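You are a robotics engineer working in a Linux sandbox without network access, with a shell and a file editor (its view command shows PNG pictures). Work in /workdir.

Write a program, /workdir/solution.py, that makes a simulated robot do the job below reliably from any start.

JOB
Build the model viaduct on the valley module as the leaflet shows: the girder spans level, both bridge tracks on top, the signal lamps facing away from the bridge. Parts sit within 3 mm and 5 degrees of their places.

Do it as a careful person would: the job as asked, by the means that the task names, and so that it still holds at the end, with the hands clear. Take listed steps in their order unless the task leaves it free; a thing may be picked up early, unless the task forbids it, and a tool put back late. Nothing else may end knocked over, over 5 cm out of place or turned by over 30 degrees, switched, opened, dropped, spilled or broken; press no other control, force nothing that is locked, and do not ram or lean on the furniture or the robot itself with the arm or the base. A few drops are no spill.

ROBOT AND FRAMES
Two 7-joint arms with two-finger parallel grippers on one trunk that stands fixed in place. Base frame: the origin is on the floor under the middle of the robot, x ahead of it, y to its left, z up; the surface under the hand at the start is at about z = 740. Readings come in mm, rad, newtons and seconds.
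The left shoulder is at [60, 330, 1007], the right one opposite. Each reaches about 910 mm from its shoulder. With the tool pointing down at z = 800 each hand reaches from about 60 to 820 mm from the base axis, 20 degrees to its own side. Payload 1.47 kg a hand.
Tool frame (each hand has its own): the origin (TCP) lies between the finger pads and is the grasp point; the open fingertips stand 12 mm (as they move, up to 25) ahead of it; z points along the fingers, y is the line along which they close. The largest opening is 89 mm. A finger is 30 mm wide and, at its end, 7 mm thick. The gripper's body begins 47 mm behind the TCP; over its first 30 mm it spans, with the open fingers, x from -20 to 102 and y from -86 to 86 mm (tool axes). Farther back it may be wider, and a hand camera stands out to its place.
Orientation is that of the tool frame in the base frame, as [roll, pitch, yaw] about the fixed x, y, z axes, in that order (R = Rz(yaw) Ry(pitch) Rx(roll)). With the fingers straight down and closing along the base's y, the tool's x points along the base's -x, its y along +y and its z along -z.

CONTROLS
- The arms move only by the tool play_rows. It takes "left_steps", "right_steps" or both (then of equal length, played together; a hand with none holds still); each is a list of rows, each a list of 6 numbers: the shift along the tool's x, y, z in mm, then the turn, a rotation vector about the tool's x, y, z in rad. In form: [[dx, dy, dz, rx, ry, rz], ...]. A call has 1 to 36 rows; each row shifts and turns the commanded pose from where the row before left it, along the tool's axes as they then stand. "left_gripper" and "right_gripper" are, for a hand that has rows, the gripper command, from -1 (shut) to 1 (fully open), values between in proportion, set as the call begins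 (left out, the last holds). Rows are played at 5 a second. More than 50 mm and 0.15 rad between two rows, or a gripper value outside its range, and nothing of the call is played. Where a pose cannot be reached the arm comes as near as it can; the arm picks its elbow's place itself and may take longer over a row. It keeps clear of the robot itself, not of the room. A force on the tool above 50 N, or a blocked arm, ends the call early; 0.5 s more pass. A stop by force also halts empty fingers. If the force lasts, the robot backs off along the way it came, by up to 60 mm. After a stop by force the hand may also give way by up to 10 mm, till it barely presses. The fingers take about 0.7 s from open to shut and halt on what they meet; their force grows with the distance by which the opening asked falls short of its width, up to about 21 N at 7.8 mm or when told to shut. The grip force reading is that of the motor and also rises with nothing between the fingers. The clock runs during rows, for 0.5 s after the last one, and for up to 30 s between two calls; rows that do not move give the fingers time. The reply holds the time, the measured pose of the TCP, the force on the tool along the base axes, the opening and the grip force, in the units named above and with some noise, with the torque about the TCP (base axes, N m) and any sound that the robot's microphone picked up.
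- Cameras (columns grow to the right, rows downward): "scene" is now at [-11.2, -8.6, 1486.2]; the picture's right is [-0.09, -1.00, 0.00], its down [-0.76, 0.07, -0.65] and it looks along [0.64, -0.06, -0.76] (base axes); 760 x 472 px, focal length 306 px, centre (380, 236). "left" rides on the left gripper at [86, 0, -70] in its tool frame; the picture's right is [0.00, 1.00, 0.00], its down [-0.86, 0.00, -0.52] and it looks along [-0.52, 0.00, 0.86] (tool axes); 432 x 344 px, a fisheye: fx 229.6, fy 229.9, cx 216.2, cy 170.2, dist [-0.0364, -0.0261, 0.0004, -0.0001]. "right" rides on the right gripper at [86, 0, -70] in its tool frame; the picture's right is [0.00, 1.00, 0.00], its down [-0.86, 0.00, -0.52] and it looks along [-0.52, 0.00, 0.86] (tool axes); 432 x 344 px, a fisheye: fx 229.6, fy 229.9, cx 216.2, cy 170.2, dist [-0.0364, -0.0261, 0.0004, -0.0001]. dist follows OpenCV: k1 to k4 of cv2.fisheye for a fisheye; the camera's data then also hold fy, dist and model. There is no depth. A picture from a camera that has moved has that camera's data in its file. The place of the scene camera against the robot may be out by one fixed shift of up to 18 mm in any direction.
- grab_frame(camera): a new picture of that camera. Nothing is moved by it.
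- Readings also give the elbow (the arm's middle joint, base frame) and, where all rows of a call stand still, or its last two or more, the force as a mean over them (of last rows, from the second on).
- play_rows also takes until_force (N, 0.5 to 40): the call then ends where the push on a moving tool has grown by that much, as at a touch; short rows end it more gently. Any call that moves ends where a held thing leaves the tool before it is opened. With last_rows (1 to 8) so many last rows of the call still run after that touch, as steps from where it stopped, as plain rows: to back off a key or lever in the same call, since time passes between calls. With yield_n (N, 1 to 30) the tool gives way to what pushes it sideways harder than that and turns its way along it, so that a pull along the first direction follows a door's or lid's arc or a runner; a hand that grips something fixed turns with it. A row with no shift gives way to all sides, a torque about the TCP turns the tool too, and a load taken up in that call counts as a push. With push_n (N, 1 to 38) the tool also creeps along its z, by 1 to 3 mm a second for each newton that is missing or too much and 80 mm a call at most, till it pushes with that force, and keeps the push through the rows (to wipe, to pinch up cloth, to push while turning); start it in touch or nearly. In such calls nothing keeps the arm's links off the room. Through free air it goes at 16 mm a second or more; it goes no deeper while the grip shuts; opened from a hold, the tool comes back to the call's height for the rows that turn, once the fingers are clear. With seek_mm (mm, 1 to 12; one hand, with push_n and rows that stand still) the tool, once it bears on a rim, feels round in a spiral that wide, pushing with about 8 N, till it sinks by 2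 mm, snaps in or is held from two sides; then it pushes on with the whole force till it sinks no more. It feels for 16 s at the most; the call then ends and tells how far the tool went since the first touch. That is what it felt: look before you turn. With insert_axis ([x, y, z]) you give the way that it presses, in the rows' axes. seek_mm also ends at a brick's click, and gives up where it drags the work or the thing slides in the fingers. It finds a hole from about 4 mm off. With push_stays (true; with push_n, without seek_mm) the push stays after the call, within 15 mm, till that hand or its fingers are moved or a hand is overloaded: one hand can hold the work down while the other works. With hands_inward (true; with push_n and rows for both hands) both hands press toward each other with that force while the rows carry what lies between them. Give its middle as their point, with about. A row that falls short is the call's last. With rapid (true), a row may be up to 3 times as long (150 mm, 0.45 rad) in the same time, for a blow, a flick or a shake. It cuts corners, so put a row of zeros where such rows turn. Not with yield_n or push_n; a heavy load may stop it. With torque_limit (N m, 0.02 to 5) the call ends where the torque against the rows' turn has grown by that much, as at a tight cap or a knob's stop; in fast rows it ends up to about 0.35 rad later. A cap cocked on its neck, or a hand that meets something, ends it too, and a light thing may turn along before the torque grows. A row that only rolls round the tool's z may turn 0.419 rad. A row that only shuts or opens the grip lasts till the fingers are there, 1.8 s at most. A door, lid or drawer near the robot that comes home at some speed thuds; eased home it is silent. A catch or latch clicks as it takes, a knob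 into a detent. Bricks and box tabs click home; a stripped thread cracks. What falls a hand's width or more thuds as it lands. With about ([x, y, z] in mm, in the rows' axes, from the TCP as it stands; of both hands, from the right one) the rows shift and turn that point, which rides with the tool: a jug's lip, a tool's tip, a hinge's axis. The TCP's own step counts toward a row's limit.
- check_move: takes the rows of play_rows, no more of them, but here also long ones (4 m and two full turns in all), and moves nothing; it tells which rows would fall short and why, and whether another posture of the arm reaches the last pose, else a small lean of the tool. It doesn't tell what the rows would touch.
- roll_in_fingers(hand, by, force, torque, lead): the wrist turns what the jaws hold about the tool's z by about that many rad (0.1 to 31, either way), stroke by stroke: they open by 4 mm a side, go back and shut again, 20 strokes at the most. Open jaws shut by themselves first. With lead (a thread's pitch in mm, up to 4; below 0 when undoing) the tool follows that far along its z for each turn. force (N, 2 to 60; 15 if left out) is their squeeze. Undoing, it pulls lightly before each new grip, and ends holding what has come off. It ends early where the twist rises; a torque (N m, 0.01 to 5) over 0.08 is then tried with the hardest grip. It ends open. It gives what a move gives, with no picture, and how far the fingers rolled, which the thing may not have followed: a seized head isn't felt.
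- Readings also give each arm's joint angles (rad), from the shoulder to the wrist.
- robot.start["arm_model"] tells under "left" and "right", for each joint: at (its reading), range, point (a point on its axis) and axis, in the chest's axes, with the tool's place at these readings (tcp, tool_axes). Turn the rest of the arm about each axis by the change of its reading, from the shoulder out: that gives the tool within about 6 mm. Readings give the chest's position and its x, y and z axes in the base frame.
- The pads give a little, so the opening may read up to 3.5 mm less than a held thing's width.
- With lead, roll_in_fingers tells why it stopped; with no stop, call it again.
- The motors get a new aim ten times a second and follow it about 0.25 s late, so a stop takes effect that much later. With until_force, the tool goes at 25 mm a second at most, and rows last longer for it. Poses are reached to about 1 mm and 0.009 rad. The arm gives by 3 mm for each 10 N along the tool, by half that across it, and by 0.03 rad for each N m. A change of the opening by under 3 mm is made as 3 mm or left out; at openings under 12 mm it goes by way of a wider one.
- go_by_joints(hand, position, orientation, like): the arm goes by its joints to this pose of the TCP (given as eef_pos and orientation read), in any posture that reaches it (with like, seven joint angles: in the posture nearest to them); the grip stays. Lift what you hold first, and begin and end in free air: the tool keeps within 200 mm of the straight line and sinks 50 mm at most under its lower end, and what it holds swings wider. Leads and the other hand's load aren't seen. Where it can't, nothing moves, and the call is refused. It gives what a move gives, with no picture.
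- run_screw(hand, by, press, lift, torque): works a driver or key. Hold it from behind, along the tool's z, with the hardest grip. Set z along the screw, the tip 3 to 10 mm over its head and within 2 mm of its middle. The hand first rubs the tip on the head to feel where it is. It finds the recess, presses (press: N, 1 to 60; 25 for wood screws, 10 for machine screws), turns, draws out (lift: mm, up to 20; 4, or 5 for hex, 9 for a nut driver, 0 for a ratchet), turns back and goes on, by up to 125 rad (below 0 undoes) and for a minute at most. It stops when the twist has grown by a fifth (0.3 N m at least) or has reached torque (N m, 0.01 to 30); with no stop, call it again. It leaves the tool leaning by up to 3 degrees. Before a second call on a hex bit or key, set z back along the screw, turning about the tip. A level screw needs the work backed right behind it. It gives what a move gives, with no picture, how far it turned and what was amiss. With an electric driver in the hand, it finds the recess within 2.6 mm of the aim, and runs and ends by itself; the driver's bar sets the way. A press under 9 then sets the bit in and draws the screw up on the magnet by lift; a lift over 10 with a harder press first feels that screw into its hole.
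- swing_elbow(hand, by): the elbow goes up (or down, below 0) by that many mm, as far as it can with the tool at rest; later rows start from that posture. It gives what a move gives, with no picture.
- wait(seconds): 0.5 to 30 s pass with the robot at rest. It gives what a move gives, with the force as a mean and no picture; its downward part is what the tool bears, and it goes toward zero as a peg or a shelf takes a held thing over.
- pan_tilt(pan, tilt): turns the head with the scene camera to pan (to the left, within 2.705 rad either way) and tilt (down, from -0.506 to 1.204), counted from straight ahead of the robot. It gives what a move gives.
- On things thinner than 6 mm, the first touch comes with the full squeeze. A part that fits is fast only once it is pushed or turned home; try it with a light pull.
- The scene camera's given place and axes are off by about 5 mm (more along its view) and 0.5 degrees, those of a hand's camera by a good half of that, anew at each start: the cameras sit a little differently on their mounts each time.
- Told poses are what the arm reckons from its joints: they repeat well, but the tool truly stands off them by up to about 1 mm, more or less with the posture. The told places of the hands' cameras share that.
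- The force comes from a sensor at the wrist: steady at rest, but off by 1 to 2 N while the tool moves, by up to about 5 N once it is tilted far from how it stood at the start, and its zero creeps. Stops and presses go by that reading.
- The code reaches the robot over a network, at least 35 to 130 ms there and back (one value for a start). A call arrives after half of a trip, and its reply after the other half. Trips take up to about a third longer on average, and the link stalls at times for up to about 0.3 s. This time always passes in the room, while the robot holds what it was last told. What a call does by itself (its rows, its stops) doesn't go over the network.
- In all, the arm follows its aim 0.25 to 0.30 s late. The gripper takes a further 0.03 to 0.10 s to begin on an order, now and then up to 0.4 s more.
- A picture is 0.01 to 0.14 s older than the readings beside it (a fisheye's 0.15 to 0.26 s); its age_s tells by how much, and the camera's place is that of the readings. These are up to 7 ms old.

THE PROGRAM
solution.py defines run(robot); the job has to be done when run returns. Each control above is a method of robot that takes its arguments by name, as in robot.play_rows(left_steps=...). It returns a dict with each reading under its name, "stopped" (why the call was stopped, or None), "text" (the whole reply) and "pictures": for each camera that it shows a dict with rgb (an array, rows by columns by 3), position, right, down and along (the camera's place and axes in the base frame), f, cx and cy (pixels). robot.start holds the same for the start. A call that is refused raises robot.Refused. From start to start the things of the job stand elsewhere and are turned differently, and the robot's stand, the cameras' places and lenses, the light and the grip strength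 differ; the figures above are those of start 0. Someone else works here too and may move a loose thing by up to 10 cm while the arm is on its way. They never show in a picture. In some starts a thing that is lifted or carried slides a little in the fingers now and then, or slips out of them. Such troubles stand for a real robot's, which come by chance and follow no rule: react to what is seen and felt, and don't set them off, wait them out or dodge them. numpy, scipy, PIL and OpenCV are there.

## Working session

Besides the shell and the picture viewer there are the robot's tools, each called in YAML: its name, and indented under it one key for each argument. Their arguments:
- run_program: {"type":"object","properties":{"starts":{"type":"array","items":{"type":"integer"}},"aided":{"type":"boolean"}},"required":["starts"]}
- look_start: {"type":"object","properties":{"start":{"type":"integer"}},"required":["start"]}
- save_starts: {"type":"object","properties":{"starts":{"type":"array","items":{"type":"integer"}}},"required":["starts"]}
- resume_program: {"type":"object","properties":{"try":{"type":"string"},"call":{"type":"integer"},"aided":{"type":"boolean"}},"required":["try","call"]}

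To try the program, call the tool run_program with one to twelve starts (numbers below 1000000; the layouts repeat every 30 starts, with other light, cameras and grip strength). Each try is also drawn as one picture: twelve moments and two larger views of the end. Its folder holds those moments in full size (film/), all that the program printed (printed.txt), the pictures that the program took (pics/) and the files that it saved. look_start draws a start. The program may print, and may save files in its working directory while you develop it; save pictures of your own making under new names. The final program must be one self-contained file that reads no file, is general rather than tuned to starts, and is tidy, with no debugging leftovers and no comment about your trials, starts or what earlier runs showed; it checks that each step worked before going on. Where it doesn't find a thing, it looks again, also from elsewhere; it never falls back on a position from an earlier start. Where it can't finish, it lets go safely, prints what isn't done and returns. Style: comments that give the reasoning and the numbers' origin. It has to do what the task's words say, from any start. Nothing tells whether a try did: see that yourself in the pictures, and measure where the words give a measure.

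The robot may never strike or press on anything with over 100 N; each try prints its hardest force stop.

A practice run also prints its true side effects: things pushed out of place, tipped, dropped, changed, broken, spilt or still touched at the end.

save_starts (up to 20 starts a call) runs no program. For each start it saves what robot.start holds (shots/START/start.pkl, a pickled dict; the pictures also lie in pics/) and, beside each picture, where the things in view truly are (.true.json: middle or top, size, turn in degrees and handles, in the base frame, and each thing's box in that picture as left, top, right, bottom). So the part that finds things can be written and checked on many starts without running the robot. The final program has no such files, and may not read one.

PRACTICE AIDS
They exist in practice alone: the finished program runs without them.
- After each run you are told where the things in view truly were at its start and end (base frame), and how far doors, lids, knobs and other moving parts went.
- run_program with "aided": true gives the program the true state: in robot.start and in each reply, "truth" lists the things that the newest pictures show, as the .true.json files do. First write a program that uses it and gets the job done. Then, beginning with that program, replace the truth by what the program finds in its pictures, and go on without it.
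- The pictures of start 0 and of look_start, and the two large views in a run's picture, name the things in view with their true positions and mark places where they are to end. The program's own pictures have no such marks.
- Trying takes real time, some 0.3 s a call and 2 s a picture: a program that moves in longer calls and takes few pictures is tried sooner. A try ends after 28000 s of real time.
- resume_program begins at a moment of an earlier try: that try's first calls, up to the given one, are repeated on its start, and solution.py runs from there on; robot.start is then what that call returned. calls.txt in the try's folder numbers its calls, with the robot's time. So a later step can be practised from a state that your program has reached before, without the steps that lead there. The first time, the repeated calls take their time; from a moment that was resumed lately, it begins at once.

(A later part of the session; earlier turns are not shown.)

```bash
cd /workdir && cat src/e_move.py src/g_plan.py
```

```text
# ---------------------------------------------------------------- moving and looking

class Trouble(Exception):
    """Something didn't go as planned; the step is then taken again from a new look."""


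class Refusal(Trouble):
    """The robot would not take a call, and nothing moved."""


class Hand(Arm):
    def __init__(self, start, name):
        super().__init__(start, name)
        self.name, self.side = name, 1 if name == 'left' else -1
        self.correction = np.zeros(6)   # how its camera truly sits against the told place
        self.part = None                # what it holds
        self.grip = None                # how it took that
        self.hold = None                # that part's pose in the tool's frame
        self.looks = None               # how that part showed in the last picture
        self.balks = []                 # where on the table it can't be set down
        self.aim = None                 # the pose last commanded, while the arm is known to follow it
        self.parked = False
        # Beside its own shoulder and above all things: out of the other arm's way and the scene camera's.
        self.parking = pose((330, 470 * self.side, 1080)) @ turn_z(90 * self.side) @ DOWN


class Mover:
    """Moves one hand at a time and keeps it clear of what is known to stand on the bench."""

    def __init__(self, robot):
        self.robot, self.reading = robot, robot.start
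        self.hands = [Hand(robot.start, name) for name in ('left', 'right')]
        self.relief = None
        self.last_held = np.zeros(3)    # where a part was last in a hand

    def call(self, control, **arguments):
        """Uses one of the robot's controls, and tells why it stopped, if it did."""
        try:
            self.reading = getattr(self.robot, control)(**arguments)
        except self.robot.Refused as refusal:
            raise Refusal(f'{control} was refused: {refusal}') from None
        for hand in self.hands:
            if hand.part is not None:
                self.last_held = self.read(hand, 'eef_pos')
                if not self.holds(hand):
                    name, hand.part = hand.part.kind.name, None
                    raise Trouble(f'the {name} slipped out of the fingers')
        return self.reading['stopped']

    def holds(self, hand):
        """The pads give, so the opening may read up to 3.5 mm under the part's width."""
        return self.read(hand, 'width') > max(1.0, hand.grip.width - 3.6) and 'left the tool' not in (self.reading['stopped'] or '')

    def read(self, hand, what):
        return np.array(self.reading[f'{hand.name}_{what}'])

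    def tool(self, hand):
        return pose(self.read(hand, 'eef_pos'), Rotation.from_euler('xyz', self.read(hand, 'orientation')).as_rotvec())

    def opening(self, hand):
        return round(float(self.read(hand, 'width')))

    def cloud(self, hand):
        """The hand with what it holds, as points in the tool's frame."""
        points = gripper_cloud(self.opening(hand))
        return points if hand.part is None else np.concatenate([points, apply(hand.hold, hand.part.kind.cloud)])

    def commanded(self, hand):
        """The pose that the next row goes on from. The joints follow it in steps of 0.1 degrees, so
        reckoning from the measured pose would add one such step's error to the next."""
        now = self.tool(hand)
        return now if hand.aim is None or gap(now, hand.aim)[0] > 1.6 else hand.aim

    def slide(self, hand, *poses, step=20.0, **options):
        """Goes straight from pose to pose in rows of so many mm; tells why it stopped, if it did."""
        rows = []
        for begin, end in zip((self.commanded(hand), *poses), poses):
            way = inv(begin) @ end
            shift, turn = way[:3, 3], turn_of(way)
            count = int(max(np.linalg.norm(shift) / step, np.linalg.norm(turn) / 0.08)) + 1
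            rows += [[*(shift @ pose(turn=turn * i / count)[:3, :3] / count).tolist(), *(turn / count).tolist()] for i in range(count)]
        for first in range(0, len(rows), 36):
            hand.aim = None
            if stopped := self.call('play_rows', **{f'{hand.name}_steps': rows[first:first + 36]}, **options):
                return stopped
        hand.aim = poses[-1]
        return None

    def lower(self, hand, goal, *onward, **options):
        """Goes down to a pose, coming straight over it in the first 4 mm, and from there on through others."""
        drop = self.commanded(hand)[2, 3] - goal[2, 3]
        return self.slide(hand, *[shifted(goal, (0, 0, drop - 4))] * int(drop > 6), goal, *onward, **options)

    def rise(self, hand, height):
        return self.slide(hand, shifted(self.commanded(hand), (0, 0, height)), step=12.0)

    def fingers(self, hand, opening):
        self.call('play_rows', **{f'{hand.name}_steps': [[0] * 6] * 4, f'{hand.name}_gripper': min(1, opening / 44.5 - 1)})

    def routes(self, hand, goal):
        """Ways to a pose as lists of joint angles, shortest first: straight, or drawn up and back at either end."""
        def detours(end):
            back = unit((hand.shoulder - end[:3, 3]) * (1, 1, 0))
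            poses = [shifted(end, (0, 0, up) + away * way) for up in (50, 120) for away in (0, 70, 160)
                     for way in (back, np.array([-1, 0, 0]))[:2 if away else 1]]
            return [[]] + [[q] for q in hand.inverse(poses) if np.isfinite(q[0])]

        first, last = self.read(hand, 'joint angles'), hand.inverse(goal)[0]
        if np.isnan(last[0]):
            return []
        routes = [[first, *a, *b, last] for a, b in itertools.product(detours(self.tool(hand)), detours(goal))]
        return sorted(routes, key=lambda route: len(route) / 4 + np.abs(np.diff(route, axis=0)[:, :6]).sum())

    def clear_route(self, hand, goal, refused):
        """The shortest route that clears the bench and leads by none of the refused steps between postures."""
        cloud, rooms = self.cloud(hand), {}

        def room(a, b):
            if (key := (*a, *b)) not in rooms:
                # No point of the hand moves much more than 15 mm between two of these postures.
                poses = hand.forward(np.linspace(a, b, int(np.abs(b - a) @ (45, 45, 20, 30, 20, 20, 8)) + 2))[0]
                rooms[key] = Relief.MOST if self.relief is None else self.relief.room(cloud, poses, floor=10).min()
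            return rooms[key]

        for route in self.routes(hand, goal):
            # It may begin or end near something, but comes no nearer on the way.
            legs, begin, end = list(zip(route, route[1:])), room(route[0], route[0]), room(route[-1], route[-1])
            if end >= 2 and all(room(*leg) >= min(10, begin - 1, end - 1) and not any(np.allclose(leg, other, atol=0.05) for other in refused)
                                for leg in legs):
                return route
        raise Trouble(f'no clear way for the {hand.name} hand')

    def swing(self, hand, joints, to):
        hand.parked, hand.aim = False, None
        stopped = self.call('go_by_joints', hand=hand.name, position=to[:3, 3].tolist(), like=joints.tolist(),
                            orientation=Rotation.from_matrix(to[:3, :3]).as_euler('xyz').tolist())
        if stopped:
            raise Trouble(f'the {hand.name} arm stopped on its way: {stopped}')

    def travel(self, hand, goal):
        """Goes through free air to a pose, once the other arm is out of the way."""
        other, refused = self.hands[hand is self.hands[0]], []
        if not other.parked and goal is not hand.parking:
            self.travel(other, other.parking)
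        while len(refused) < 12:
            route = self.clear_route(hand, goal, refused)
            try:
                for leg in zip(route, route[1:]):
                    # A loaded hand may not be turned by half a turn or more at once.
                    count = int(np.abs(leg[1] - leg[0])[[0, 6]].sum() / 2.8) + 1 if hand.part else 1
                    for joints in np.linspace(*leg, count + 1)[1:]:
                        self.swing(hand, joints, goal if np.allclose(joints, route[-1]) else hand.forward([joints])[0][0])
            except Refusal:
                note('PRINT', 'refused leg', leg[0], leg[1])
                refused.append(leg)
            else:
                hand.parked, hand.aim = goal is hand.parking, goal
                return
        raise Trouble(f'the {hand.name} arm finds no way')

    def look(self, hand):
        """A picture from a hand at rest; it may be a quarter second old, hence the wait."""
        self.call('wait', seconds=0.5)
        view = View(self.robot.grab_frame(camera=hand.name)['pictures'][hand.name])
        view.hand, view.tool = hand, self.tool(hand)
        view.place = nudged(view.told, hand.correction)
        view.in_front = [(gripper(self.opening(hand)), view.told @ inv(MOUNT))]
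        return view


# ---------------------------------------------------------------- choosing hands and grips

# `onset` is the tool's pose in the part's frame as the fingers shut, `tool` once they have squared the part up.
Grip = collections.namedtuple('Grip', 'onset tool width opening cost')
Move = collections.namedtuple('Move', 'cost part hand grip goal seated', defaults=[None] * 5)

CARRY = 115     # the tallest part stands 100 mm high


class Part:
    def __init__(self, kind, where):
        self.kind = kind
        self.where = where      # while it is held: where it was taken from
        self.step = None        # the step of the leaflet that it fulfils

    @property
    def middle(self):
        return apply(self.where, self.kind.middle)


@functools.lru_cache(None)
def grips_from(kind, up, spare):
    """The ways to take a part that has this side up: by each pair of faces, the camera on either side, the hand leaning or not."""
    found, up = [], unit(np.array(up))
    for faces, side in itertools.product(kind.spares if spare else kind.faces, (1, -1)):
        if abs(faces.across @ up) > 0.6:
            continue
        along = unit(np.cross(up, faces.across * side))
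        plumb = pose_along((0, 0, 0), [along, faces.across * side, np.cross(along, faces.across * side)])
        pad = np.array([(a, 0, fingertip(faces.width) - b) for a in range(-15, 16) for b in range(36)])
        skew = pose(faces.bearing, up * np.radians(faces.swivel)) @ turn_x(faces.tip) @ inv(pose(faces.bearing))
        # The lower fingertip stays 1.5 mm above what the part lies on.
        most = ((faces.bearing - kind.corners) @ up).max() - 1.5 - abs(faces.across @ up) * (faces.width / 2 + 12)
        depths = [(min(faces.depth, most), 0)] + [(5, 1.5)] * int(up[2] < 1 and min(faces.depth, most) > 8)
        for (depth, dearer), lean in itertools.product(depths, (0, 10, -10, 20, -20, 30, -30, 45, -45, 60, -60)):
            if depth < 2.5:
                continue
            points = apply(turn_y(lean), pad)
            bears = points[np.abs(points[:, 2].max() - depth - points[:, 2]) < 1.5].mean(0)
            tool = pose(faces.bearing) @ plumb @ pose((-bears[0], 0, depth - points[:, 2].max())) @ turn_y(lean)
            if kind.shape.distance(apply(tool, gripper_cloud(round(faces.width + 1), -30))).min() < -0.1:
                continue
            # 7 mm of play on each side is ample; 4 mm gets in beside a close neighbour; a tilted part needs more.
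            for play, tighter in ((7 + 20 * abs(faces.across @ up), 0), (4, 0.8)):
                opening = round(faces.width + 2 * play + 30 * np.radians(abs(faces.swivel)))
                if 14 <= opening <= 88:
                    found.append(Grip(skew @ tool, tool, faces.width, opening, faces.cost + dearer + tighter))
    return found


def grips(kind, where, spare=False):
    """The grips that suit a part as it lies, and those that suit it upright."""
    ups = [(0, 0, 1)] + [tuple(where[2, :3].round(2))] * int(where[2, 2] < 0.999)
    return [grip for up in ups for grip in grips_from(kind, up, spare)]


def touches(kind, where):
    """The ways to set the shut fingertips 3 mm over the upper side of a part, as grips of no width."""
    points, normals, _, _ = kind.shape.skin(10.0)
    points = apply(where, points[normals @ where[2, :3] > 0.7])
    points, found = points[::len(points) // 14 + 1], []
    for heading, lean in itertools.product(range(0, 360, 30), (0, 20, -20, 35, -35, 50, -50)):
        turn = turn_z(heading) @ DOWN @ turn_y(lean)
        for point in points:
            tool = inv(where) @ pose(point + 3 * Z) @ turn @ pose((15 * np.sign(lean) * (lean != 0), 0, -fingertip(0)))
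            # Drawn by a point far from its middle, a part swings round.
            found.append(Grip(tool, tool, 0, 0, np.linalg.norm((point - apply(where, kind.middle))[:2]) / 30))
    return found


def from_above(tools):
    """Whether the hand leans by 65 degrees at most, and its closing line by 35."""
    return (tools[..., 2, 2] < -0.42) & (np.abs(tools[..., 2, 1]) < 0.58)


def release_opening(grip):
    """4 mm of play on each side. Under 12 mm the fingers would go by way of a wider opening."""
    return round(max(14, grip.width + 8))


def approach_height(kind, where):
    """How far above its place a carried part arrives: over the standing parts, and on the module over its banks."""
    height = height_of(kind.cloud, where)
    return CARRY if height < 5 else max(35, 142 - height)


def lying_over(kind, where, parts):
    """The parts that are in the way of lifting a part from a pose or lowering it there."""
    points, normals, _, _ = kind.shape.skin(3.0)
    # Pins and girders reach up to 5.5 mm into what rests on them.
    points = apply(where, points[normals @ where[2, :3] < -0.5]) + (0, 0, 6.5)
    return [part for part in parts if part.kind.shape.hides(
        apply(inv(part.where), points[0] + 1e4 * Z), apply(inv(part.where), points), -0.5).sum() > 1]


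def cheapest(moves):
    return min([Move(np.inf), *moves], key=lambda move: move.cost)


class Planner:
    """Prices the ways to move a part. Tight room, a stretched arm, a leaning hand and a poor view cost more.

    When it is `bold`, it also uses the spare grips and reaches in among the other kits' small things.
    """

    def __init__(self, world, part, without=(), bold=False):
        self.world, self.hands, self.module, self.part, self.kind = world, world.hands, world.module, part, part.kind
        self.without = (part, *without)
        others = [other for other in world.parts if other not in self.without]
        self.relief = relief_of(self.module, others)
        self.at_hand = relief_of(self.module, others, TALL_THINGS) if bold else self.relief
        if holder := next((hand for hand in self.hands if hand.part is part), None):
            self.grips = [holder.grip._replace(tool=inv(holder.hold))]
            self.fetch = np.array([[0 if hand is holder else np.inf] for hand in self.hands])
            self.level = len(self.kind.rests) - 1
        else:
            # What lies partly under a leaflet can't be lifted, and what the pads turn needs room to turn.
            covered = overlap(self.kind, part.where, [(Solid(TALL_THINGS), self.module)]) > 6
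            buried = self.relief.buried(self.kind.cloud, part.where)
            self.grips, self.fetch = self.usable([grip for grip in grips(self.kind, part.where, bold) if not covered and self.relief.buried(
                self.kind.cloud, part.where @ grip.onset @ inv(grip.tool)) <= buried])
            self.level = np.argmax([max(rest[2, :3] @ part.where[2, :3] for rest in rests) for rests in self.kind.rests])
        self.tools = np.reshape([grip.tool for grip in self.grips], (-1, 4, 4))

    def usable(self, options):
        """Those of the grips with which a hand can come down on the part, cheapest first, and their costs."""
        where, itself = self.part.where, Relief(self.module, [(self.kind.shape, self.part.where)])
        costs = self.access(options, where, True, relief=self.at_hand)
        for g, (failed, opening) in itertools.product(np.flatnonzero(np.isfinite(costs).any(0)), self.world.failures):
            # What has failed is likely to fail again, and so is what is much like it.
            shift, turn = gap(where @ options[g].onset, failed)
            costs[:, g] += 6 * (shift < 10 and turn < 15) + 2 * (shift < 80 and (opening == 0) == (options[g].opening == 0))
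        best = [g for g in np.argsort(costs.min(0)) if np.isfinite(costs[:, g].min())
                and itself.room(gripper_cloud(options[g].opening), where @ options[g].onset)[0] >= 0]
        return [options[g] for g in best], costs[:, best]

    def access(self, options, where, picking, seated=False, relief=None):
        """What it costs each hand to take or leave the part at a pose with each grip; infinite where it can't."""
        costs = np.full((len(self.hands), len(options)), np.inf)
        tools = where @ np.reshape([grip.onset if picking else grip.tool for grip in options], (-1, 4, 4))
        clouds = [gripper_cloud(grip.opening if picking else release_opening(grip)) for grip in options]
        rooms = np.array([(relief or self.relief).room(cloud, tool, floor=1)[0] if from_above(tool) else -1 for cloud, tool in zip(clouds, tools)])
        free = np.flatnonzero(rooms >= 2)
        if not len(free):
            return costs
        raised = tools[free]
        raised[:, 2, 3] += [max(40, CARRY - height_of(clouds[g], tools[g])) for g in free] if picking else approach_height(self.kind, where)
        for hand, row in zip(self.hands, costs):
            joints = hand.inverse(np.r_[tools[free], raised]).reshape(2, -1, 7)
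            row[free] = np.where(np.abs(joints[0] - joints[1]).max(1) < 1,
                                 np.maximum(0, (1.1 - joints[..., 3].min(0)) / 0.4) ** 2 + 0.6 * np.abs(joints[..., 2]).max(0), np.inf)
        for g in np.flatnonzero(np.isfinite(costs).any(0)):
            costs[:, g] += (4 / rooms[g]) ** 2 + 2 * np.arccos(-tools[g, 2, 2].clip(-1, 1)) ** 2 + options[g].cost * picking
            if seated:
                costs[:, g] += 3 / (3 + self.foot_in_view(where @ pose((0, 0, self.kind.pauses[-1])), options[g]))
        return costs

    def foot_in_view(self, where, grip):
        """How many pieces of the edges of the part's foot the hand's own camera sees."""
        eye = (grip.tool @ MOUNT)[:3, 3]
        foot = self.kind.rough.points[self.kind.rough.facing(eye) & (self.kind.rough.points[:, 2] < 11)]
        return (~MODULE.hides(apply(inv(self.module) @ where, eye), apply(inv(self.module) @ where, foot), 0)).sum() if len(foot) else 0

    def to(self, goal, seated):
        """The cheapest single move to a pose."""
        usable = np.flatnonzero(from_above(goal @ self.tools))[:100]
        costs = self.fetch[:, usable] + self.access([self.grips[g] for g in usable], goal, False, seated)
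        return cheapest(Move(cost, self.part, self.hands[h], self.grips[usable[g]], goal, seated) for (h, g), cost in np.ndenumerate(costs))

    def overhangs(self, where):
        return apply(self.relief.back @ where, self.kind.cloud)[:, 0].min() < TABLE_TOP[0][0] + 12

    def spots(self, rest, avoid):
        """Poses on the bare table with room all round.

        Those straight ahead of the robot, where both hands reach well, come first; but not those by the
        table's edge, where a part that slips would fall to the floor.
        """
        rest = pose((0, 0, -apply(rest, self.kind.cloud)[:, 2].min())) @ pose(-apply(rest, self.kind.middle) * (1, 1, 0)) @ rest
        places = [self.module @ pose((x, y, 0)) for x in range(-185, 120, 25) for y in range(-360, 361, 40)]
        for place in sorted(places, key=lambda place: np.linalg.norm(place[:2, 3] - (450, 0)) + 4 * max(0, self.module[0, 3] - 130 - place[0, 3])):
            if all(np.linalg.norm(place[:2, 3] - point[:2]) > 150 for point in avoid):
                for spot in (place @ turn_z(degrees) @ rest for degrees in range(0, 360, 45)):
                    if not self.overhangs(spot) and self.relief.room(self.kind.cloud, spot)[0] == Relief.MOST:
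                        yield spot

    def by_way_of(self, rest, goals, seated, avoid):
        """The first of two moves that bring the part to one of the goals, with it lying so on the table in between."""
        options = [grip for grip in grips(self.kind, rest) if grip.cost < 2.1 and from_above(rest @ grip.onset)]
        arrive = np.min([self.access(options, goal, False, seated) for goal in goals], 0) if goals else np.zeros((2, len(options)))
        order = np.argsort(arrive.min(0) + [grip.cost for grip in options])[:40]
        options, arrive, best = [options[g] for g in order], arrive[:, order], Move(np.inf)
        if not from_above(rest @ self.tools).any() or np.isinf(arrive.min()):
            return best
        for count, spot in enumerate(itertools.islice(self.spots(rest, avoid), 320)):
            first = self.to(spot, False)
            if first.cost < best.cost:
                best = cheapest([best, first._replace(cost=first.cost + (self.access(options, spot, True) + arrive).min())])
            if best.cost < self.fetch.min() + arrive.min() + 0.5 + count / 10:
                break
        return best

    def to_table(self, seats=(), avoid=()):
        """A move to the table that brings the part nearer to a seat: upright if it can be, else lying more handily than now."""
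        goals = list(seats)
        for level, rests in enumerate(self.kind.rests[:self.level + 1]):
            best = cheapest(self.by_way_of(rest, goals, level == 0, avoid) for rest in rests)
            if np.isfinite(best.cost):
                break
            goals = [spot for rest in rests for spot in itertools.islice(self.spots(rest, avoid), 0, 120, 7)]
        return best

    def drag(self):
        """A move that slides a low part, under the shut fingertips, to where it can be gripped."""
        where, cloud, moves = self.part.where, self.kind.cloud, []
        options, start = self.usable(touches(self.kind, where) if np.ptp(apply(where, cloud)[:, 2]) < 50 else [])
        options, start, buried = options[:120], start[:, :120], self.relief.buried(cloud, where)
        for degrees in range(0, 360, 30) if options else ():
            costs = start
            for length in range(20, 141, 20):
                goal = shifted(where, turn_z(degrees)[:3, 0] * length)
                costs = np.maximum(costs, self.access(options, goal, True, relief=self.at_hand))
                if self.relief.buried(cloud, goal) > buried or self.overhangs(goal) or np.isinf(costs.min()):
                    break
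                if length % 40 == 20 and self.relief.buried(cloud, goal) == 0:
                    h, g = np.unravel_index(costs.argmin(), costs.shape)
                    onward = Planner(self.world, Part(self.kind, goal), self.without).fetch.min(initial=np.inf)
                    moves.append(Move(3 + costs[h, g] + length / 100 + onward, self.part, self.hands[h], options[g], goal, False))
        return cheapest(moves)

    def toward(self, seat):
        """The next move toward a seat: straight there, unless the part lies fallen or a new grip would do much better."""
        seats = [seat @ turn_z(degrees) for degrees in self.kind.turns]
        move = cheapest(self.to(goal, True) for goal in seats if self.level == 0)
        if move.cost > 3 and self.grips:
            relay = self.to_table(seats)
            # A makeshift grip is worse for seating than for setting down.
            if np.isinf(move.cost) or relay.cost + 1 < move.cost + move.grip.cost:
                return relay
        return move
```

```bash
cd /workdir && cat src/f_find.py
```

```text
# ---------------------------------------------------------------- finding things

def on_table(x, y, degrees):
    return pose((x, y, TABLE)) @ turn_z(degrees)


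def stands(where):
    """Whether a pose is upright on the table, as nearly as it can be measured."""
    return where[2, 2] > 0.998 and abs(where[2, 3] - TABLE) < 2


def flat(x):
    """A twist from a shift and a turn on the table."""
    return np.array([x[0], x[1], 0, 0, 0, x[2]])


def find_module(view, around, reach, step):
    """The module's pose near a guess, and its edges' support. It is the one large green thing on the bench."""
    # Walls and bench are near grey, so the picture's median colour stands for that of the light.
    rgb = cv2.GaussianBlur(view.rgb / np.median(view.rgb.reshape(-1, 3), 0), (0, 0), 1.0)
    green = np.clip((rgb[..., 1] - rgb[..., [0, 2]].max(2)) / (rgb[..., 1] + 0.1) / 0.1, 0, 1).astype(np.float32)
    # It is green but for the river, its shore and the banks' inner walls; the table round it is not.
    points, normals, _, blocks = MODULE.skin(18.0)
    bare = (normals[:, 0] == 0) & ((np.abs(points[:, 1] + 43) < 30) | (normals[:, 1] * points[:, 1] < -190))
    apron = Solid([block((-85, 20), 265, (-1, 0))]).skin(18.0)[0]
    ground = blocks < len(GROUND) - 3
    points, sign = np.r_[points[ground], apron], np.r_[np.where(bare[ground], -1, 1), -np.ones(len(apron))]
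    seen = view.sees(apply(around, points), [(MODULE, around)]) & (points[:, 2] >= 0)
    seen &= (points[:, 2] > 0) | (MODULE.distance(points) > 3)
    shifts = np.array([(x, y, 0) for x, y in itertools.product(np.arange(-reach, reach + 1, step), repeat=2)])
    guesses = []
    for turned in (around @ turn_z(degrees) for degrees in np.arange(-7, 8) * step / 4):
        scores = sample(green, view.project(apply(turned, points[seen]) + shifts[:, None])) @ sign[seen]
        guesses.append((scores.max(), shifted(turned, shifts[scores.argmax()])))
    fits = []
    for _, where in sorted(guesses, key=lambda guess: -guess[0])[:3]:
        for reaches in ((6, 4, 3), (3, 2, 1.5)):
            sighting = Sighting(view, MODULE, where, lambda x: inv(view.place) @ nudged(where, flat(x)))
            x, support = fit([sighting], (10, 10, 0.05), reaches)
            where = nudged(where, flat(x))
        fits.append((where, support))
    return max(fits, key=lambda found: found[1])


def calibrate(views, module, others=()):
    """Fits the module's pose and how each hand's camera truly sits to views of the module from all sides."""
    hands = list(dict.fromkeys(view.hand for view in views))
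    # A camera may sit some mm off across its view, more along it, and about 0.3 degrees askew.
    doubt, x = [2, 2, 0.01] + [2, 2, 4, 0.005, 0.005, 0.005] * len(hands), None

    def camera(view, x):
        return nudged(view.told, x[3 + 6 * hands.index(view.hand):])

    for reaches in ((8, 6, 4), (3, 2, 1.5, 1.5)):
        sightings = [Sighting(view, MODULE, module if x is None else nudged(module, flat(x)),
                              lambda x, view=view: inv(camera(view, x)) @ nudged(module, flat(x)), others) for view in views]
        x, support = fit(sightings, doubt, reaches, x)
        for view in views:
            view.place = camera(view, x)
    for hand, correction in zip(hands, x[3:].reshape(-1, 6)):
        hand.correction = correction
    return nudged(module, flat(x)), support


@functools.lru_cache(None)
def shown(shape, up):
    """A hundred pieces of the edges that views from above show best, when a shape has this side up."""
    eyes = Rotation.align_vectors([up], [Z])[0].apply([(150 * np.cos(a), 150 * np.sin(a), 220) for a in np.arange(8) * np.pi / 4])
    share = np.mean([shape.facing(eye) for eye in eyes], 0) * np.linalg.norm(shape.pieces, axis=1)
    picks = np.searchsorted(np.cumsum(share), spread(100, 1) * share.sum())
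    return shape.points[picks], unit(shape.pieces[picks])


def edge_field(view, known):
    """A picture's edges as vectors of twice their angle and up to 1 long, with those of the known solids wiped out."""
    field = -((view.slopes[0] + 1j * view.slopes[1]) ** 2).sum(2)
    field /= np.abs(field) + (5 * view.grain) ** 2
    field = np.dstack([field.real, field.imag]).astype(np.float32)
    for solid, where in known:
        edges = Sighting(view, solid, where, lambda _: inv(view.place) @ where, [other for other in known if other[1] is not where])
        ends = [edges.pixels(None, edges.points + edges.pieces * side) for side in (-0.5, 0.5)]
        cv2.polylines(field, np.rint(np.stack(ends, 1)).astype(np.int32), False, 0, 5)
        # Courses of stone and sleepers have many more edges than their shapes list.
        if solid not in (MODULE, SPAN.shape):
            for corners in view.project(apply(where, solid.blocks)):
                cv2.fillConvexPoly(field, cv2.convexHull(np.rint(corners).astype(np.int32)), 0)
    return field


def peaks(scores, apart, count):
    """The highest cells of a map, more than so many cells apart."""
    found = np.argwhere(scores >= cv2.dilate(scores, np.ones((2 * apart + 1,) * 2)))
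    return found[np.argsort(-scores[tuple(found.T)])[:count]]


class Evidence:
    """What edges a set of views shows in the space over the table, gathered in a grid in the module's frame.

    A true edge shows at the same cell from all sides and adds up; what only lines up from one side
    cancels. Each cell holds half of a symmetric matrix E: d.E.d tells how well an edge along d fits.
    """

    CELL, CORNER, CELLS = np.array([2.0, 2.0, 4.0]), np.array([-304, -560, 0]), (304, 592, 48)
    I, J = np.triu_indices(3)
    TWICE = np.where(I == J, 1, 2)

    def __init__(self, views, module, known=()):
        self.module = module
        self.sums = np.zeros((6, self.CELLS[2], *self.CELLS[:2]), np.float32)
        # The mapping is smooth, so it is worked out for the middles of tiles of 8 by 8 cells, and one tile beyond.
        tiles = np.stack(np.meshgrid(*[np.arange(-4.5, n + 8, 8) for n in self.CELLS[:2]], 0, indexing='ij'), -1)[:, :, 0]
        fields, walls = [edge_field(view, known) for view in views], Solid([*MODULE.blocks[:len(GROUND) - 3], BENCH[1]])
        for layer in range(self.CELLS[2]):
            # One or two views alone prove little, so two that show nothing are counted in.
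            points, weights = self.CORNER + (tiles + layer * Z) * self.CELL, np.full(np.array(self.CELLS[:2]) // 8, 2.0)
            for view, field in zip(views, fields):
                at, *moved = [view.project(apply(module, points + step)) for step in (0, X, Y, Z)]
                ways = ((np.array(moved) - at) @ (1, 1j))[:, 1:-1, 1:-1]
                # A view counts in full where it resolves 1.25 mm and not at all beyond 2.5 mm.
                scale = (np.abs(ways) ** 2).sum(0) / 2 + 1e-6
                weight = np.clip(np.sqrt(scale) * 2.5 - 1, 0, 1) * view.covers(at[1:-1, 1:-1], 12)
                if not weight.any():
                    continue
                weight[weight > 0] *= ~walls.hides(apply(inv(module), view.place[:3, 3]), points[1:-1, 1:-1][weight > 0], -8)
                edges = cv2.split(cv2.remap(field, cv2.resize(at.astype(np.float32), None, fx=8, fy=8)[8:-8, 8:-8], None, cv2.INTER_LINEAR))
                for sums, factor in zip(self.sums[:, layer], (ways[self.I] * ways[self.J] * weight / scale).astype(np.complex64)):
                    for edge, share in zip(edges, (factor.real, factor.imag)):
                        cv2.accumulateProduct(edge, share.repeat(8, 0).repeat(8, 1), sums)
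                weights = weights + weight
            self.sums[:, layer] /= weights.repeat(8, 0).repeat(8, 1)

    def factors(self, ways):
        """What a cell's six numbers count for edges along these ways. From above, an upright edge shows 0.4 more faintly."""
        return (ways[..., self.I] * ways[..., self.J] * self.TWICE / (1 - 0.4 * ways[..., 2:] ** 2)).astype(np.float32)

    def scores(self, kind, attitude, low, size):
        """How well the edges bear out a part turned so, with its middle in each cell of a box that begins at a point."""
        points, ways = shown(kind.rough, tuple(np.rint(4 * attitude[2, :3]) / 4))
        cells = np.rint((apply(attitude, points - kind.middle) + low - self.CORNER) / self.CELL).astype(int)
        rows, columns, layers = size
        score = np.zeros((layers, rows, columns), np.float32)
        for (i, j, k), factors in zip(cells.clip(0, np.subtract(self.CELLS, size)), self.factors(ways @ attitude[:3, :3].T)):
            for channel in np.flatnonzero(np.abs(factors) > 0.05):
                score += factors[channel] * self.sums[channel, k:k + layers, i:i + rows, j:j + columns]
        return score.transpose(1, 2, 0)

    def resting(self, kind, rest, count):
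        """The poses in which the edges best bear out a part that rests so on the table."""
        corners, whole = apply(rest, kind.corners - kind.middle), 360 / (len(kind.turns) if abs(rest[2, 2]) > 0.9 else 1)
        low, size = np.r_[TABLE_TOP[:, 0], -corners[:, 2].min()], (*np.diff(TABLE_TOP)[:, 0] // 2, 1)
        # From one turn to the next no corner moves by more than 3 mm.
        turns = np.linspace(0, whole, int(np.radians(whole) * np.linalg.norm(corners[:, :2], axis=1).max() / 3) + 1, endpoint=False)
        scores = np.concatenate([self.scores(kind, turn_z(degrees) @ rest, low, size) for degrees in turns], 2)
        return [self.module @ pose(low + (i, j, 0) * self.CELL) @ turn_z(turns[scores[i, j].argmax()]) @ rest @ pose(-kind.middle)
                for i, j in peaks(scores.max(2), 4, count)]

    def heaps(self, relief, count):
        """The places with the most edges within 40 mm over the known surfaces: each with its middle and its strongest cells."""
        x, y, z = [corner + cell * np.arange(n) for corner, cell, n in zip(self.CORNER, self.CELL, self.CELLS)]
        ground = relief.heights(np.stack(np.meshgrid(x, y, indexing='ij'), -1))
        over = z[:, None, None] - ground
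        inside = [(a > low + 6) & (a < high - 10) for a, (low, high) in zip((x, y), TABLE_TOP)]
        strength = np.einsum('c,czxy,czxy->zxy', self.TWICE.astype(np.float32), self.sums, self.sums) ** 2
        strength *= (over > 2) & (over < 40) & np.outer(*inside)
        found = []
        for i, j in peaks(cv2.blur(strength.sum(0), (15, 15)), 9, count):
            near = np.s_[..., i - 20:i + 21, j - 20:j + 21]
            strongest = np.argsort(-strength[near], axis=None)[:400]
            found.append((np.array([x[i], y[j], np.median(z[strongest // 41 ** 2])]), self.sums[near].reshape(6, -1)[:, strongest]))
        return found

    def frames(self, cells, count):
        """The sets of three square axes along which some cells' edges run best; all parts' edges run so."""
        frames, found = Rotation.random(5000, random_state=1).as_matrix(), []
        scores = ((self.factors(frames.transpose(0, 2, 1)) @ cells).max(1).clip(0) ** 4).sum(1)
        for _ in range(count):
            found.append(pose_along((0, 0, 0), frames[scores.argmax()].T))
            scores[np.abs(frames.transpose(0, 2, 1) @ found[-1][:3, :3]).max(1).min(1) > np.cos(np.radians(16))] = -1
        return found

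    def best_near(self, kind, attitude, middle, reach):
        """The best score of a part turned so with its middle within reach of a point, and its pose in the module's frame."""
        half = np.ceil(reach / self.CELL).astype(int)
        low = np.maximum(middle - half * self.CELL, (*TABLE_TOP[:, 0], 4))
        scores = self.scores(kind, attitude, low, 2 * half + 1)
        return scores.max(), pose(low + np.unravel_index(scores.argmax(), scores.shape) * self.CELL) @ attitude

    def lying(self, kind, heap, count):
        """The poses of any attitude at a heap of edges that these bear out best."""
        middle, cells = heap
        turns = [pose(turn=turn) for turn in Rotation.create_group('O').as_rotvec()]
        turns = [turn for turn in turns if len(kind.turns) == 1 or turn[:3, 0].sum() > 0]
        reach = np.array([0.6 * (kind.high - kind.middle).max() + 12] * 2 + [20])
        attitudes = [frame @ turn for frame in self.frames(cells, 3) for turn in turns]
        tries = [self.best_near(kind, attitude, middle, reach) for attitude in attitudes if kind.overturns or attitude[2, 2] > -0.75]
        found = []
        for best in sorted(tries, key=lambda found: -found[0])[:count]:
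            for angle in (0.14, 0.14, 0.07, 0.07, 0.035):
                attitude = shifted(best[1], -best[1][:3, 3])
                best = max([best] + [self.best_near(kind, attitude @ pose(turn=turn), best[1][:3, 3], 4) for turn in np.r_[np.eye(3), -np.eye(3)] * angle],
                           key=lambda found: found[0])
            found.append((best[0], self.module @ best[1] @ pose(-kind.middle)))
        return found


# How far a part may be from a guess, along and about its own axes. Upright on the table it can't
# sink or tilt, but the told poses err a little.
STANDING, ANYHOW = np.array([3, 3, 0.3, 0.002, 0.002, 0.1]), np.array([3, 3, 3, 0.08, 0.08, 0.08])
SURE = 0.62     # support: a right pose seen from close by has 0.7 to 0.9, a wrong one under 0.6


def refine(kind, guess, views, others, doubt, reaches=(4, 3, 2, 1.5)):
    """Lays a part on its edges in the views. Gives its pose and their support."""
    frame, local, x = guess @ pose(kind.middle), pose(-kind.middle), np.zeros(6)
    for some in (reaches[:-2], reaches[-2:]):
        sightings = [Sighting(view, kind.shape, nudged(frame, x) @ local,
                              lambda x, back=inv(view.place) @ frame: nudged(back, x) @ local, others) for view in views]
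        x, support = fit(sightings, doubt, some, x)
    return nudged(frame, x) @ local, support


def measure(kind, guess, views, others, doubt):
    """Like refine, but rails, sleepers and courses of stone also fit one row off: so it hops on by 4 mm while that fits better."""
    half, best = kind.high - kind.middle, refine(kind, guess, views, others, doubt)
    sizes = np.r_[4, 4, 4, 4 / np.sqrt(half @ half - half ** 2)]
    hops = [pose(kind.middle) @ nudged(np.eye(4), hop * sign) @ pose(-kind.middle) for hop in np.diag(sizes)[doubt > sizes / 5] for sign in (1, -1)]
    for _ in range(3):
        better = max((refine(kind, best[0] @ hop, views, others, doubt) for hop in hops), key=lambda found: found[1])
        if better[1] < best[1] + 0.015:
            break
        best = better
    return best


def overlap(kind, where, solids):
    """How deep a part would lie in the solids."""
    return max(-solid.distance(apply(inv(place) @ where, kind.skin[0][::9])).min() for solid, place in solids)


def height_of(cloud, where):
    return apply(where, cloud)[:, 2].min() - TABLE


def nearest_views(views, point, others):
    return sorted((view for view in views if view.sees(point[None], others)[0]),
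                  key=lambda view: np.linalg.norm(view.place[:3, 3] - point))[:5]


Find = collections.namedtuple('Find', 'support kind where')


def clash(a, b):
    """Whether two finds take up the same room."""
    middles = [apply(find.where, find.kind.middle) for find in (a, b)]
    return np.linalg.norm(middles[0] - middles[1]) < 11 or max(overlap(p.kind, p.where, [(q.kind.hull, q.where)]) for p, q in ((a, b), (b, a))) > 3.5


def best_of(finds, wanted):
    """One kind fits some edges of another, but the true kind has the better support and takes the place."""
    found, left = [], collections.Counter(wanted)
    for find in sorted(finds, key=lambda find: -find.support):
        if left[find.kind] and find.support > 0.47 and not any(clash(find, other) for other in found):
            found.append(find)
            left[find.kind] -= 1
    return found


def tested(kind, guess, views, others, doubt):
    """The finds that come of a guess and of its lookalikes, if some views show it and it doesn't lie inside something."""
    near, finds = nearest_views(views, apply(guess, kind.middle), others), []
    if len(near) < 2 or overlap(kind, guess, others) > 8:
        return []
    for turned in (guess @ turn for turn in kind.lookalikes if kind.overturns or (guess @ turn)[2, 2] > -0.75):
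        where, support = refine(kind, turned, near, others, doubt)
        if 0.4 < support < 0.75:
            where, support = measure(kind, where, near, others, doubt)
        if overlap(kind, where, others) < 4 and height_of(kind.corners, where) > -4:
            # Upside down, a span shows only edges that it also has when upright; so it has to fit much better that way.
            finds.append(Find(support - 0.12 * (where[2, 2] < -0.75), kind, where))
    return finds


def shaken(kind, guess, views, others):
    """The three poses that fit best out of 300 strewn within about 12 mm of a guess."""
    frame, local, half = guess @ pose(kind.middle), pose(-kind.middle), kind.high - kind.middle
    sightings = [Sighting(view, kind.shape, guess, lambda x, back=inv(view.place) @ frame: nudged(back, x) @ local, others)
                 for view in nearest_views(views, frame[:3, 3], others)[:3]]
    doubt = np.r_[6, 6, 4, np.minimum(0.2, 6 / np.sqrt(half @ half - half ** 2))]
    starts = np.random.default_rng(len(views)).normal(size=(300, 6)) * doubt
    tries = sorted((fit(sightings, doubt, (3, 2), start) for start in starts), key=lambda found: -found[1])
    return [nudged(frame, x) @ local for x, _ in tries[:3]]


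def search(views, module, wanted, others, seats):
    """Finds as many parts of each kind as are wanted. Gives the finds, and places that may hold more.

    Most parts stand on the table. If some are not plainly there, it tries the other ways to lie on
    the table, the empty seats, and any attitude at places with edges that nothing known explains.
    Last it tries all round those seats and round what fits only so-so.
    """
    def unsettled():
        sure = [find for find in best_of(finds, wanted) if find.support > SURE]
        return wanted - collections.Counter(find.kind for find in sure), others + [(find.kind.shape, find.where) for find in sure]

    evidence, finds, heaps = Evidence(views, module), [], []
    for kind, count in wanted.items():
        for guess in evidence.resting(kind, UPRIGHT[0], count + 7):
            finds += tested(kind, guess, views, others, STANDING)
    missing, known = unsettled()
    if missing:
        evidence, relief = Evidence(views, module, known), Relief(module, [*known, (Solid(TALL_THINGS), module)])
        heaps = evidence.heaps(relief, 18)
    for kind in missing:
        guesses = sorted((guess for heap in heaps for guess in evidence.lying(kind, heap, 3)), key=lambda guess: -guess[0])
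        # A part lies on something; the edges of other things also line up in mid-air.
        guesses = [guess for _, guess in guesses if relief.room(kind.cloud, guess, floor=6)[0] < 6][:10 * missing[kind]]
        guesses += [guess for rest in sum(kind.rests, []) for guess in evidence.resting(kind, rest, 6)]
        for guess in guesses + [seat for other, seat in seats if other is kind]:
            finds += tested(kind, guess, views, known, ANYHOW)
    missing, known = unsettled()
    weak = [(find.kind, find.where) for find in best_of([find for find in finds if find.support <= SURE], missing + missing)]
    for kind, around in weak + [(kind, shifted(seat, (0, 0, 5))) for kind, seat in seats if missing[kind]]:
        for guess in shaken(kind, around, views, known):
            finds += tested(kind, guess, views, known, ANYHOW)
    return best_of(finds, wanted), [apply(module, middle) for middle, _ in heaps]


def looks_of(kind, where, view):
    """Points over what a view shows of a part, and the pattern there."""
    points, normals = kind.skin
    points = points[(unit(apply(inv(where), view.place[:3, 3]) - points) * normals).sum(1) > 0.2]
    points = points[view.sees(apply(where, points), [(kind.shape, where)])]
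    return points, sample(view.detail, view.project(apply(where, points)))


def likeness(looks, where, view):
    """How well a part at a pose shows the pattern that it showed before: a correlation, 1 at best."""
    points, before = looks
    now = sample(view.detail, view.project(apply(where, points))) if len(points) else before
    return before @ now / (np.linalg.norm(before) * np.linalg.norm(now) + 1)


def find_in_hand(kind, hold, looks, view, others):
    """A held part's pose in the tool's frame, its support, and whether it has plainly slid from `hold`.

    The pads fix it across the grip, but it may sink some mm and shift or swing along them. Each
    fit is weighed by its support, worth about 60 independent edges, against how far it strays.
    Parallel edges also fit one row off, but then the part doesn't look as it did a moment ago.
    """
    across = view.tool[:3, 1]
    along = unit(np.cross(across, -Z))
    pads = pose_along(apply(view.tool, (0, 0, 10)), [along, across, np.cross(along, across)])
    local, tries = inv(pads) @ view.tool @ hold, []
    sighting = Sighting(view, kind.shape, view.tool @ hold, None, others)
    twist = 0.03 if kind is SIGNAL else 0.01        # the pads can't square up the thin edges of a signal's head
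    # Each way it may have slid: how far it sank, the doubts along, down and in the swing, and how unlikely that is.
    slides = [(0, 1.2, 0.5, 0.012, 0), (2.5, 2.2, 1.8, 0.05, 2.5), (8, 3, 2.2, 0.07, 5), (14, 4, 2.2, 0.15, 8), (20, 4, 2.2, 0.2, 9)]
    for sunk, *doubts, unlikely in slides if looks else slides[:1]:
        frame, doubt = pads @ pose((0, 0, sunk)), np.array([doubts[0], 0.7, doubts[1], 0.01, doubts[2], twist])
        sighting.relative = lambda x, back=inv(view.place) @ frame: nudged(back, x) @ local
        starts = itertools.product((-1, 0, 1), [0], (-0.5, 1), [0], (-1.7, -0.85, 0, 0.85, 1.7), [0]) if sunk else [0]
        for start in starts:
            x, support = fit([sighting], doubt, (3, 2, 1.5, 1.5), doubt * start)
            where = nudged(frame, x) @ local
            score = 60 * support - unlikely - ((x / doubt) ** 2).sum() / 2 + (20 * likeness(looks, where, view) if looks else 0)
            tries.append((score, inv(view.tool) @ where, support, sunk > 0))
        best = max(tries, key=lambda found: found[0])[1:]
        if sunk > 5 and best[1] > SURE:
            break
    return best


def site_shift(view, seat, solids):
    """Where the things round a seat appear against where they are reckoned to be.

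    The arm's small errors move the camera with them, so what is seen in one picture with the held
    part is a better guide than the reckoning. They come to about 0.7 mm.
    """
    frame, sightings = pose(seat[:3, 3]), []
    for shape, where in solids:
        near = np.linalg.norm(apply(where, shape.points) - seat[:3, 3], axis=1) < 110
        sightings.append(Sighting(view, shape, where, lambda x, where=where: inv(view.place) @ nudged(frame, x) @ inv(frame) @ where,
                                  [other for other in solids if other[1] is not where], near))
    return nudged(frame, fit(sightings, (0.7, 0.7, 0.5, 1e-4, 1e-4, 0.002), (3, 2, 1.5))[0]) @ inv(frame)
```

```bash
cd /workdir && cat src/h_look.py
```

```text
# ---------------------------------------------------------------- keeping track of where things are

# Where the left hand's camera stands for a survey, in the module's frame, and which way it looks; the
# right hand's views are their mirror images. Together they show every part of the table from several sides.
SURVEY = [((-260, 60, 250), 0), ((-250, 290, 250), 0), ((-60, 320, 250), 0), ((-75, 60, 215), 0), ((-130, 10, 250), 90),
          ((0, 0, 220), 90), ((-10, 190, 270), 90), ((-110, 430, 250), 270), ((20, 410, 250), 270), ((0, 130, 220), 270)]


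class Watcher(Mover):
    def __init__(self, robot):
        super().__init__(robot)
        self.module = None
        self.parts = []         # those that lie at known places
        self.failures = []      # the tool's poses and openings with which taking or dragging a part failed
        self.doubted = []       # places at which a part once seemed to be gone; they are not doubted twice
        self.stale = True       # whether the table has to be surveyed before the next move

    def solids(self, but=None):
        return [(MODULE, self.module), *[(part.kind.shape, part.where) for part in self.parts if part is not but]]

    def built(self, but=None):
        return [(MODULE, self.module), *[(part.kind.shape, part.where) for part in self.parts
                                         if part.step is not None and part is not but]]

    def seat_of(self, step):
        _, at, degrees = STEPS[step]
        return self.module @ pose(at) @ turn_z(degrees)

    def enter(self, part, where):
        """Takes a measured pose for a part's place, and tells from it whether the part is built in or stands on the table."""
        kind, part.step = part.kind, None
        for step, degrees in itertools.product(range(len(STEPS)), kind.turns):
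            seat = self.seat_of(step) @ turn_z(degrees)
            shift, turn = gap(seat @ pose(kind.middle), where @ pose(kind.middle))
            # The job allows 3 mm and 5 degrees. Sockets, pins and girders hold a part that is down within 3 degrees,
            # which is finer than it can be measured on a signal; an end that has caught stands 4.5 mm high or more.
            ends = apply(where, [(x, 0, 0) for x in (kind.low[0], kind.high[0])])[:, 2] - seat[2, 3]
            if STEPS[step][0] is kind and shift < 2.8 and turn < 15 and where[2, 2] > np.cos(np.radians(4.5)) and ends.max() < 2.2:
                part.where, part.step = seat, step
                return
        if stands(where):
            where = on_table(*where[:2, 3], np.degrees(np.arctan2(where[1, 0], where[0, 0])))
        height = height_of(kind.corners, where)
        part.where = shifted(where, (0, 0, -height * (height < 1.5)))

    def viewpoint(self, hand, camera, heading):
        """A pose with the fingers down and the camera at a place, facing about the heading; None if there is none in easy reach."""
        poses = [camera @ pose((0, 0, higher)) @ turn_z(heading + more * hand.side) @ DOWN @ pose(-MOUNT[:3, 3])
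                 for higher in (0, 40, 80) for more in (0, 15, -15, 30, -30, 45)]
        joints = hand.inverse(poses)
        good = (joints[:, 2] == 0) & (joints[:, 6] < 2.2) & (self.relief.room(self.cloud(hand), poses) >= 8)
        return poses[good.argmax()] if good.any() else None

    def views_round(self, point, above, count, views=(), but=None):
        """Adds close pictures of a place to those given till there are so many, from sides as far apart as can be reached."""
        views, others, options = list(views), self.solids(but), []
        for hand, heading in itertools.product(self.hands, range(0, 360, 30)):
            poses = [pose(point + (0, 0, above + up)) @ turn_z(heading) @ pose((-back, 0, 0)) @ DOWN
                     for up, back in ((0, -10), (35, 0), (10, 55), (70, 0), (45, 70), (110, 0), (60, 130))]
            for rank, (tool, joints) in enumerate(zip(poses, hand.inverse(poses))):
                if (joints[2] == 0 and self.relief.room(gripper_cloud(89), tool, floor=20)[0] >= 10 and not any(
                        solid.hides(apply(inv(place) @ tool, MOUNT[:3, 3]), apply(inv(place), [point]), -1)[0] for solid, place in others)):
                    options.append((hand, tool, joints, rank))
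                    break

        def worth(option):
            hand, tool, joints, rank = option
            apart = min([gap(view.tool, tool)[1] for view in views] + [90 if count < 3 else 180])
            return apart - 6 * rank - 30 * hand.parked - 3 * np.abs(joints - self.read(hand, 'joint angles')).max()

        while len(views) < count and options:
            hand, tool, _, _ = options.pop(max(range(len(options)), key=lambda i: worth(options[i])))
            if self.opening(hand) < 85:
                self.fingers(hand, 89)
            self.travel(hand, tool)
            views.append(self.look(hand))
            # The arm's small errors move its camera; what stands fast round the place shows by how much.
            views[-1].place = inv(site_shift(views[-1], pose(point), self.built(but))) @ views[-1].place
        return views

    def examine(self, part, least):
        """Measures a part's pose from close by, and gives the pictures. With less than the least support it counts as lost."""
        self.relief = relief_of(self.module, self.parts)
        above = apply(part.where, part.kind.corners)[:, 2].max() - part.middle[2] + 45
        views, guess, step = [], part.where, part.step
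        for count, enough in ((2, SURE), (4, least)):
            views = self.views_round(apply(guess, part.kind.middle), above, count, views, part)
            where, support = measure(part.kind, guess, views, self.solids(but=part), ANYHOW)
            D = inv(guess @ pose(part.kind.middle)) @ where @ pose(part.kind.middle)
            note('left', D[:3, 3], np.degrees(turn_of(D)), support)
            self.enter(part, where)
            # One that still seems to sit where it was built in needs less proof: another may lie on it.
            if len(views) > 1 and support > enough - 0.08 * (step is not None and part.step == step):
                return views
        self.parts.remove(part)
        return views

    def locate_module(self):
        """Finds the module from the head, then closely from a hand above it."""
        for hand in self.hands:
            self.travel(hand, hand.parking)
        for (pan, tilt), hand in zip(((-0.1, 0.88), (0.15, 0.8), (-0.35, 0.95), (-0.1, 0.7)), self.hands[::-1] * 2):
            self.call('pan_tilt', pan=pan, tilt=tilt)
            self.call('wait', seconds=0.5)
            scene = View(self.robot.grab_frame(camera='scene')['pictures']['scene'])
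            rough, support = find_module(scene, on_table(600, 0, 0), 250, 10)
            self.relief = relief_of(rough, self.parts)
            if support < 0.5 or (where := self.viewpoint(hand, rough @ pose((-206, 0, 330)), 0)) is None:
                continue
            self.travel(hand, where)
            view = self.look(hand)
            module, support = calibrate([view], find_module(view, rough, 40, 4)[0])
            note('module', module[:2, 3], turn_of(module)[2], support)
            if support > 0.65:
                return module
            self.travel(hand, hand.parking)
        raise Trouble('the valley module was not found')

    def overview(self):
        """Pictures of the whole table from both hands; they also fix the module's pose and the cameras' own errors."""
        if self.module is None:
            self.module = self.locate_module()
        # Until the parts are found, one may stand anywhere on the table.
        self.relief = Relief(self.module, [*self.solids(), (Solid([*BENCH, block(215, 430, (0, 102))]), self.module)])
        views = []
        for hand in self.hands:
            self.fingers(hand, 89)
            for (x, y, z), heading in SURVEY:
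                where = self.viewpoint(hand, self.module @ pose((x, y * hand.side, z)), heading * hand.side)
                if where is not None:
                    self.travel(hand, where)
                    views.append(self.look(hand))
        self.module, support = calibrate(views, self.module, self.solids()[1:])
        note('survey', len(views), self.module[:2, 3], turn_of(self.module)[2], support)
        if support < 0.6:
            self.module = None
            raise Trouble('the module is no longer where it was')
        return views

    def check_built(self, views):
        """Makes sure that what was built in still sits right; what the views leave in doubt is looked at closely."""
        for part in [part for part in self.parts if part.step is not None]:
            others, step = self.solids(but=part), part.step
            where, support = refine(part.kind, part.where, nearest_views(views, part.middle, others[:1]), others, ANYHOW / 2)
            self.enter(part, where)
            note('built', part.kind.name, gap(self.seat_of(step), where), support, part.step == step)
            if part.step != step or support < 0.5:
                part.where, part.step = self.seat_of(step), step
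                views += self.examine(part, 0.54)

    def open_steps(self):
        return sorted(set(range(len(STEPS))) - {part.step for part in self.parts})

    def missing(self):
        return collections.Counter(kind for kind, _, _ in STEPS) - collections.Counter(part.kind for part in self.parts)

    def find_missing(self, views, least):
        """Searches the views for the missing parts and measures the doubtful ones. Gives places that may hold more."""
        # A part falls into a seat only from above it, which is once what it rests on is there.
        steps = self.open_steps()
        seats = [(STEPS[step][0], self.seat_of(step)) for step in steps if step < 5 or step > 10 or steps[0] >= (5 if step < 9 else 9)]
        finds, places = search(views, self.module, self.missing(), self.solids(), seats)
        found = [Part(find.kind, find.where) for find in finds]
        self.parts += found
        for part, find in zip(found, finds):
            note('found', find.kind.name, find.support, find.where[:3, 3], find.where[2, :3])
            if find.support < SURE or not stands(find.where):
                views += self.examine(part, least)
        return places

    def survey(self):
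        """Finds the loose parts and checks those built in. While any is missing, it looks closely at likely places."""
        self.parts = [part for part in self.parts if part.step is not None]
        views, visited = self.overview(), []
        for part in self.parts:
            part.where = self.seat_of(part.step)
        # A part that fits only so-so is taken for found once a search with close views has nothing better.
        for least in (SURE, 0.58, 0.55, 0.53):
            places = self.find_missing(views, least) if self.missing() else []
            if least == SURE:
                self.check_built(views)
            self.relief = relief_of(self.module, self.parts)
            # A part that has just slipped most likely lies near where it was last held.
            places = [place for place in sorted(places, key=lambda place: np.linalg.norm((place - self.last_held)[:2]))
                      if all(np.linalg.norm(place - other) > 50 for other in visited)]
            for place in places[:3] if self.missing() else ():
                note('place', place)
                visited.append(place)
                views += self.views_round(place, 105, 3)
        if self.missing():
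            raise Trouble('not found: ' + ', '.join(kind.name for kind in self.missing().elements()))
        self.stale = False

    def confirm(self, part, view):
        """Whether a part still shows where it is thought to be; if it stands on the table, its pose is made more exact."""
        where, support = refine(part.kind, part.where, [view], self.solids(but=part), STANDING / 2, (3, 2, 1.5))
        note('confirm', part.kind.name, gap(part.where, where), support)
        if support > 0.5 and stands(part.where):
            part.where = where
        return support > 0.38

    def check_neighbours(self, view, around):
        """Makes sure that the loose parts near a place haven't been moved, as far as the view shows them."""
        for part in self.parts:
            if (part.step is not None or np.linalg.norm(part.where[:2, 3] - around[:2, 3]) > 180
                    or any(np.linalg.norm(part.middle - place) < 3 for place in self.doubted)):
                continue
            shape = part.kind.shape
            sighting = Sighting(view, shape, part.where, lambda x: inv(view.place) @ shifted(part.where, (*x, 0)), self.solids(but=part))
            # Most edges of a track's sleepers are hidden from any side.
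            if len(sighting.points) > (0.12 if part.kind is TRACK else 0.3) * len(shape.points):
                support = fit([sighting], (1, 1), (2, 1.5))[1]
                note('near', part.kind.name, support)
                if support < 0.38:
                    self.stale = True
                    self.doubted.append(part.middle)
                    view.hand.balks.append(part.middle)
                    raise Trouble(f'the {part.kind.name} has been moved')
```

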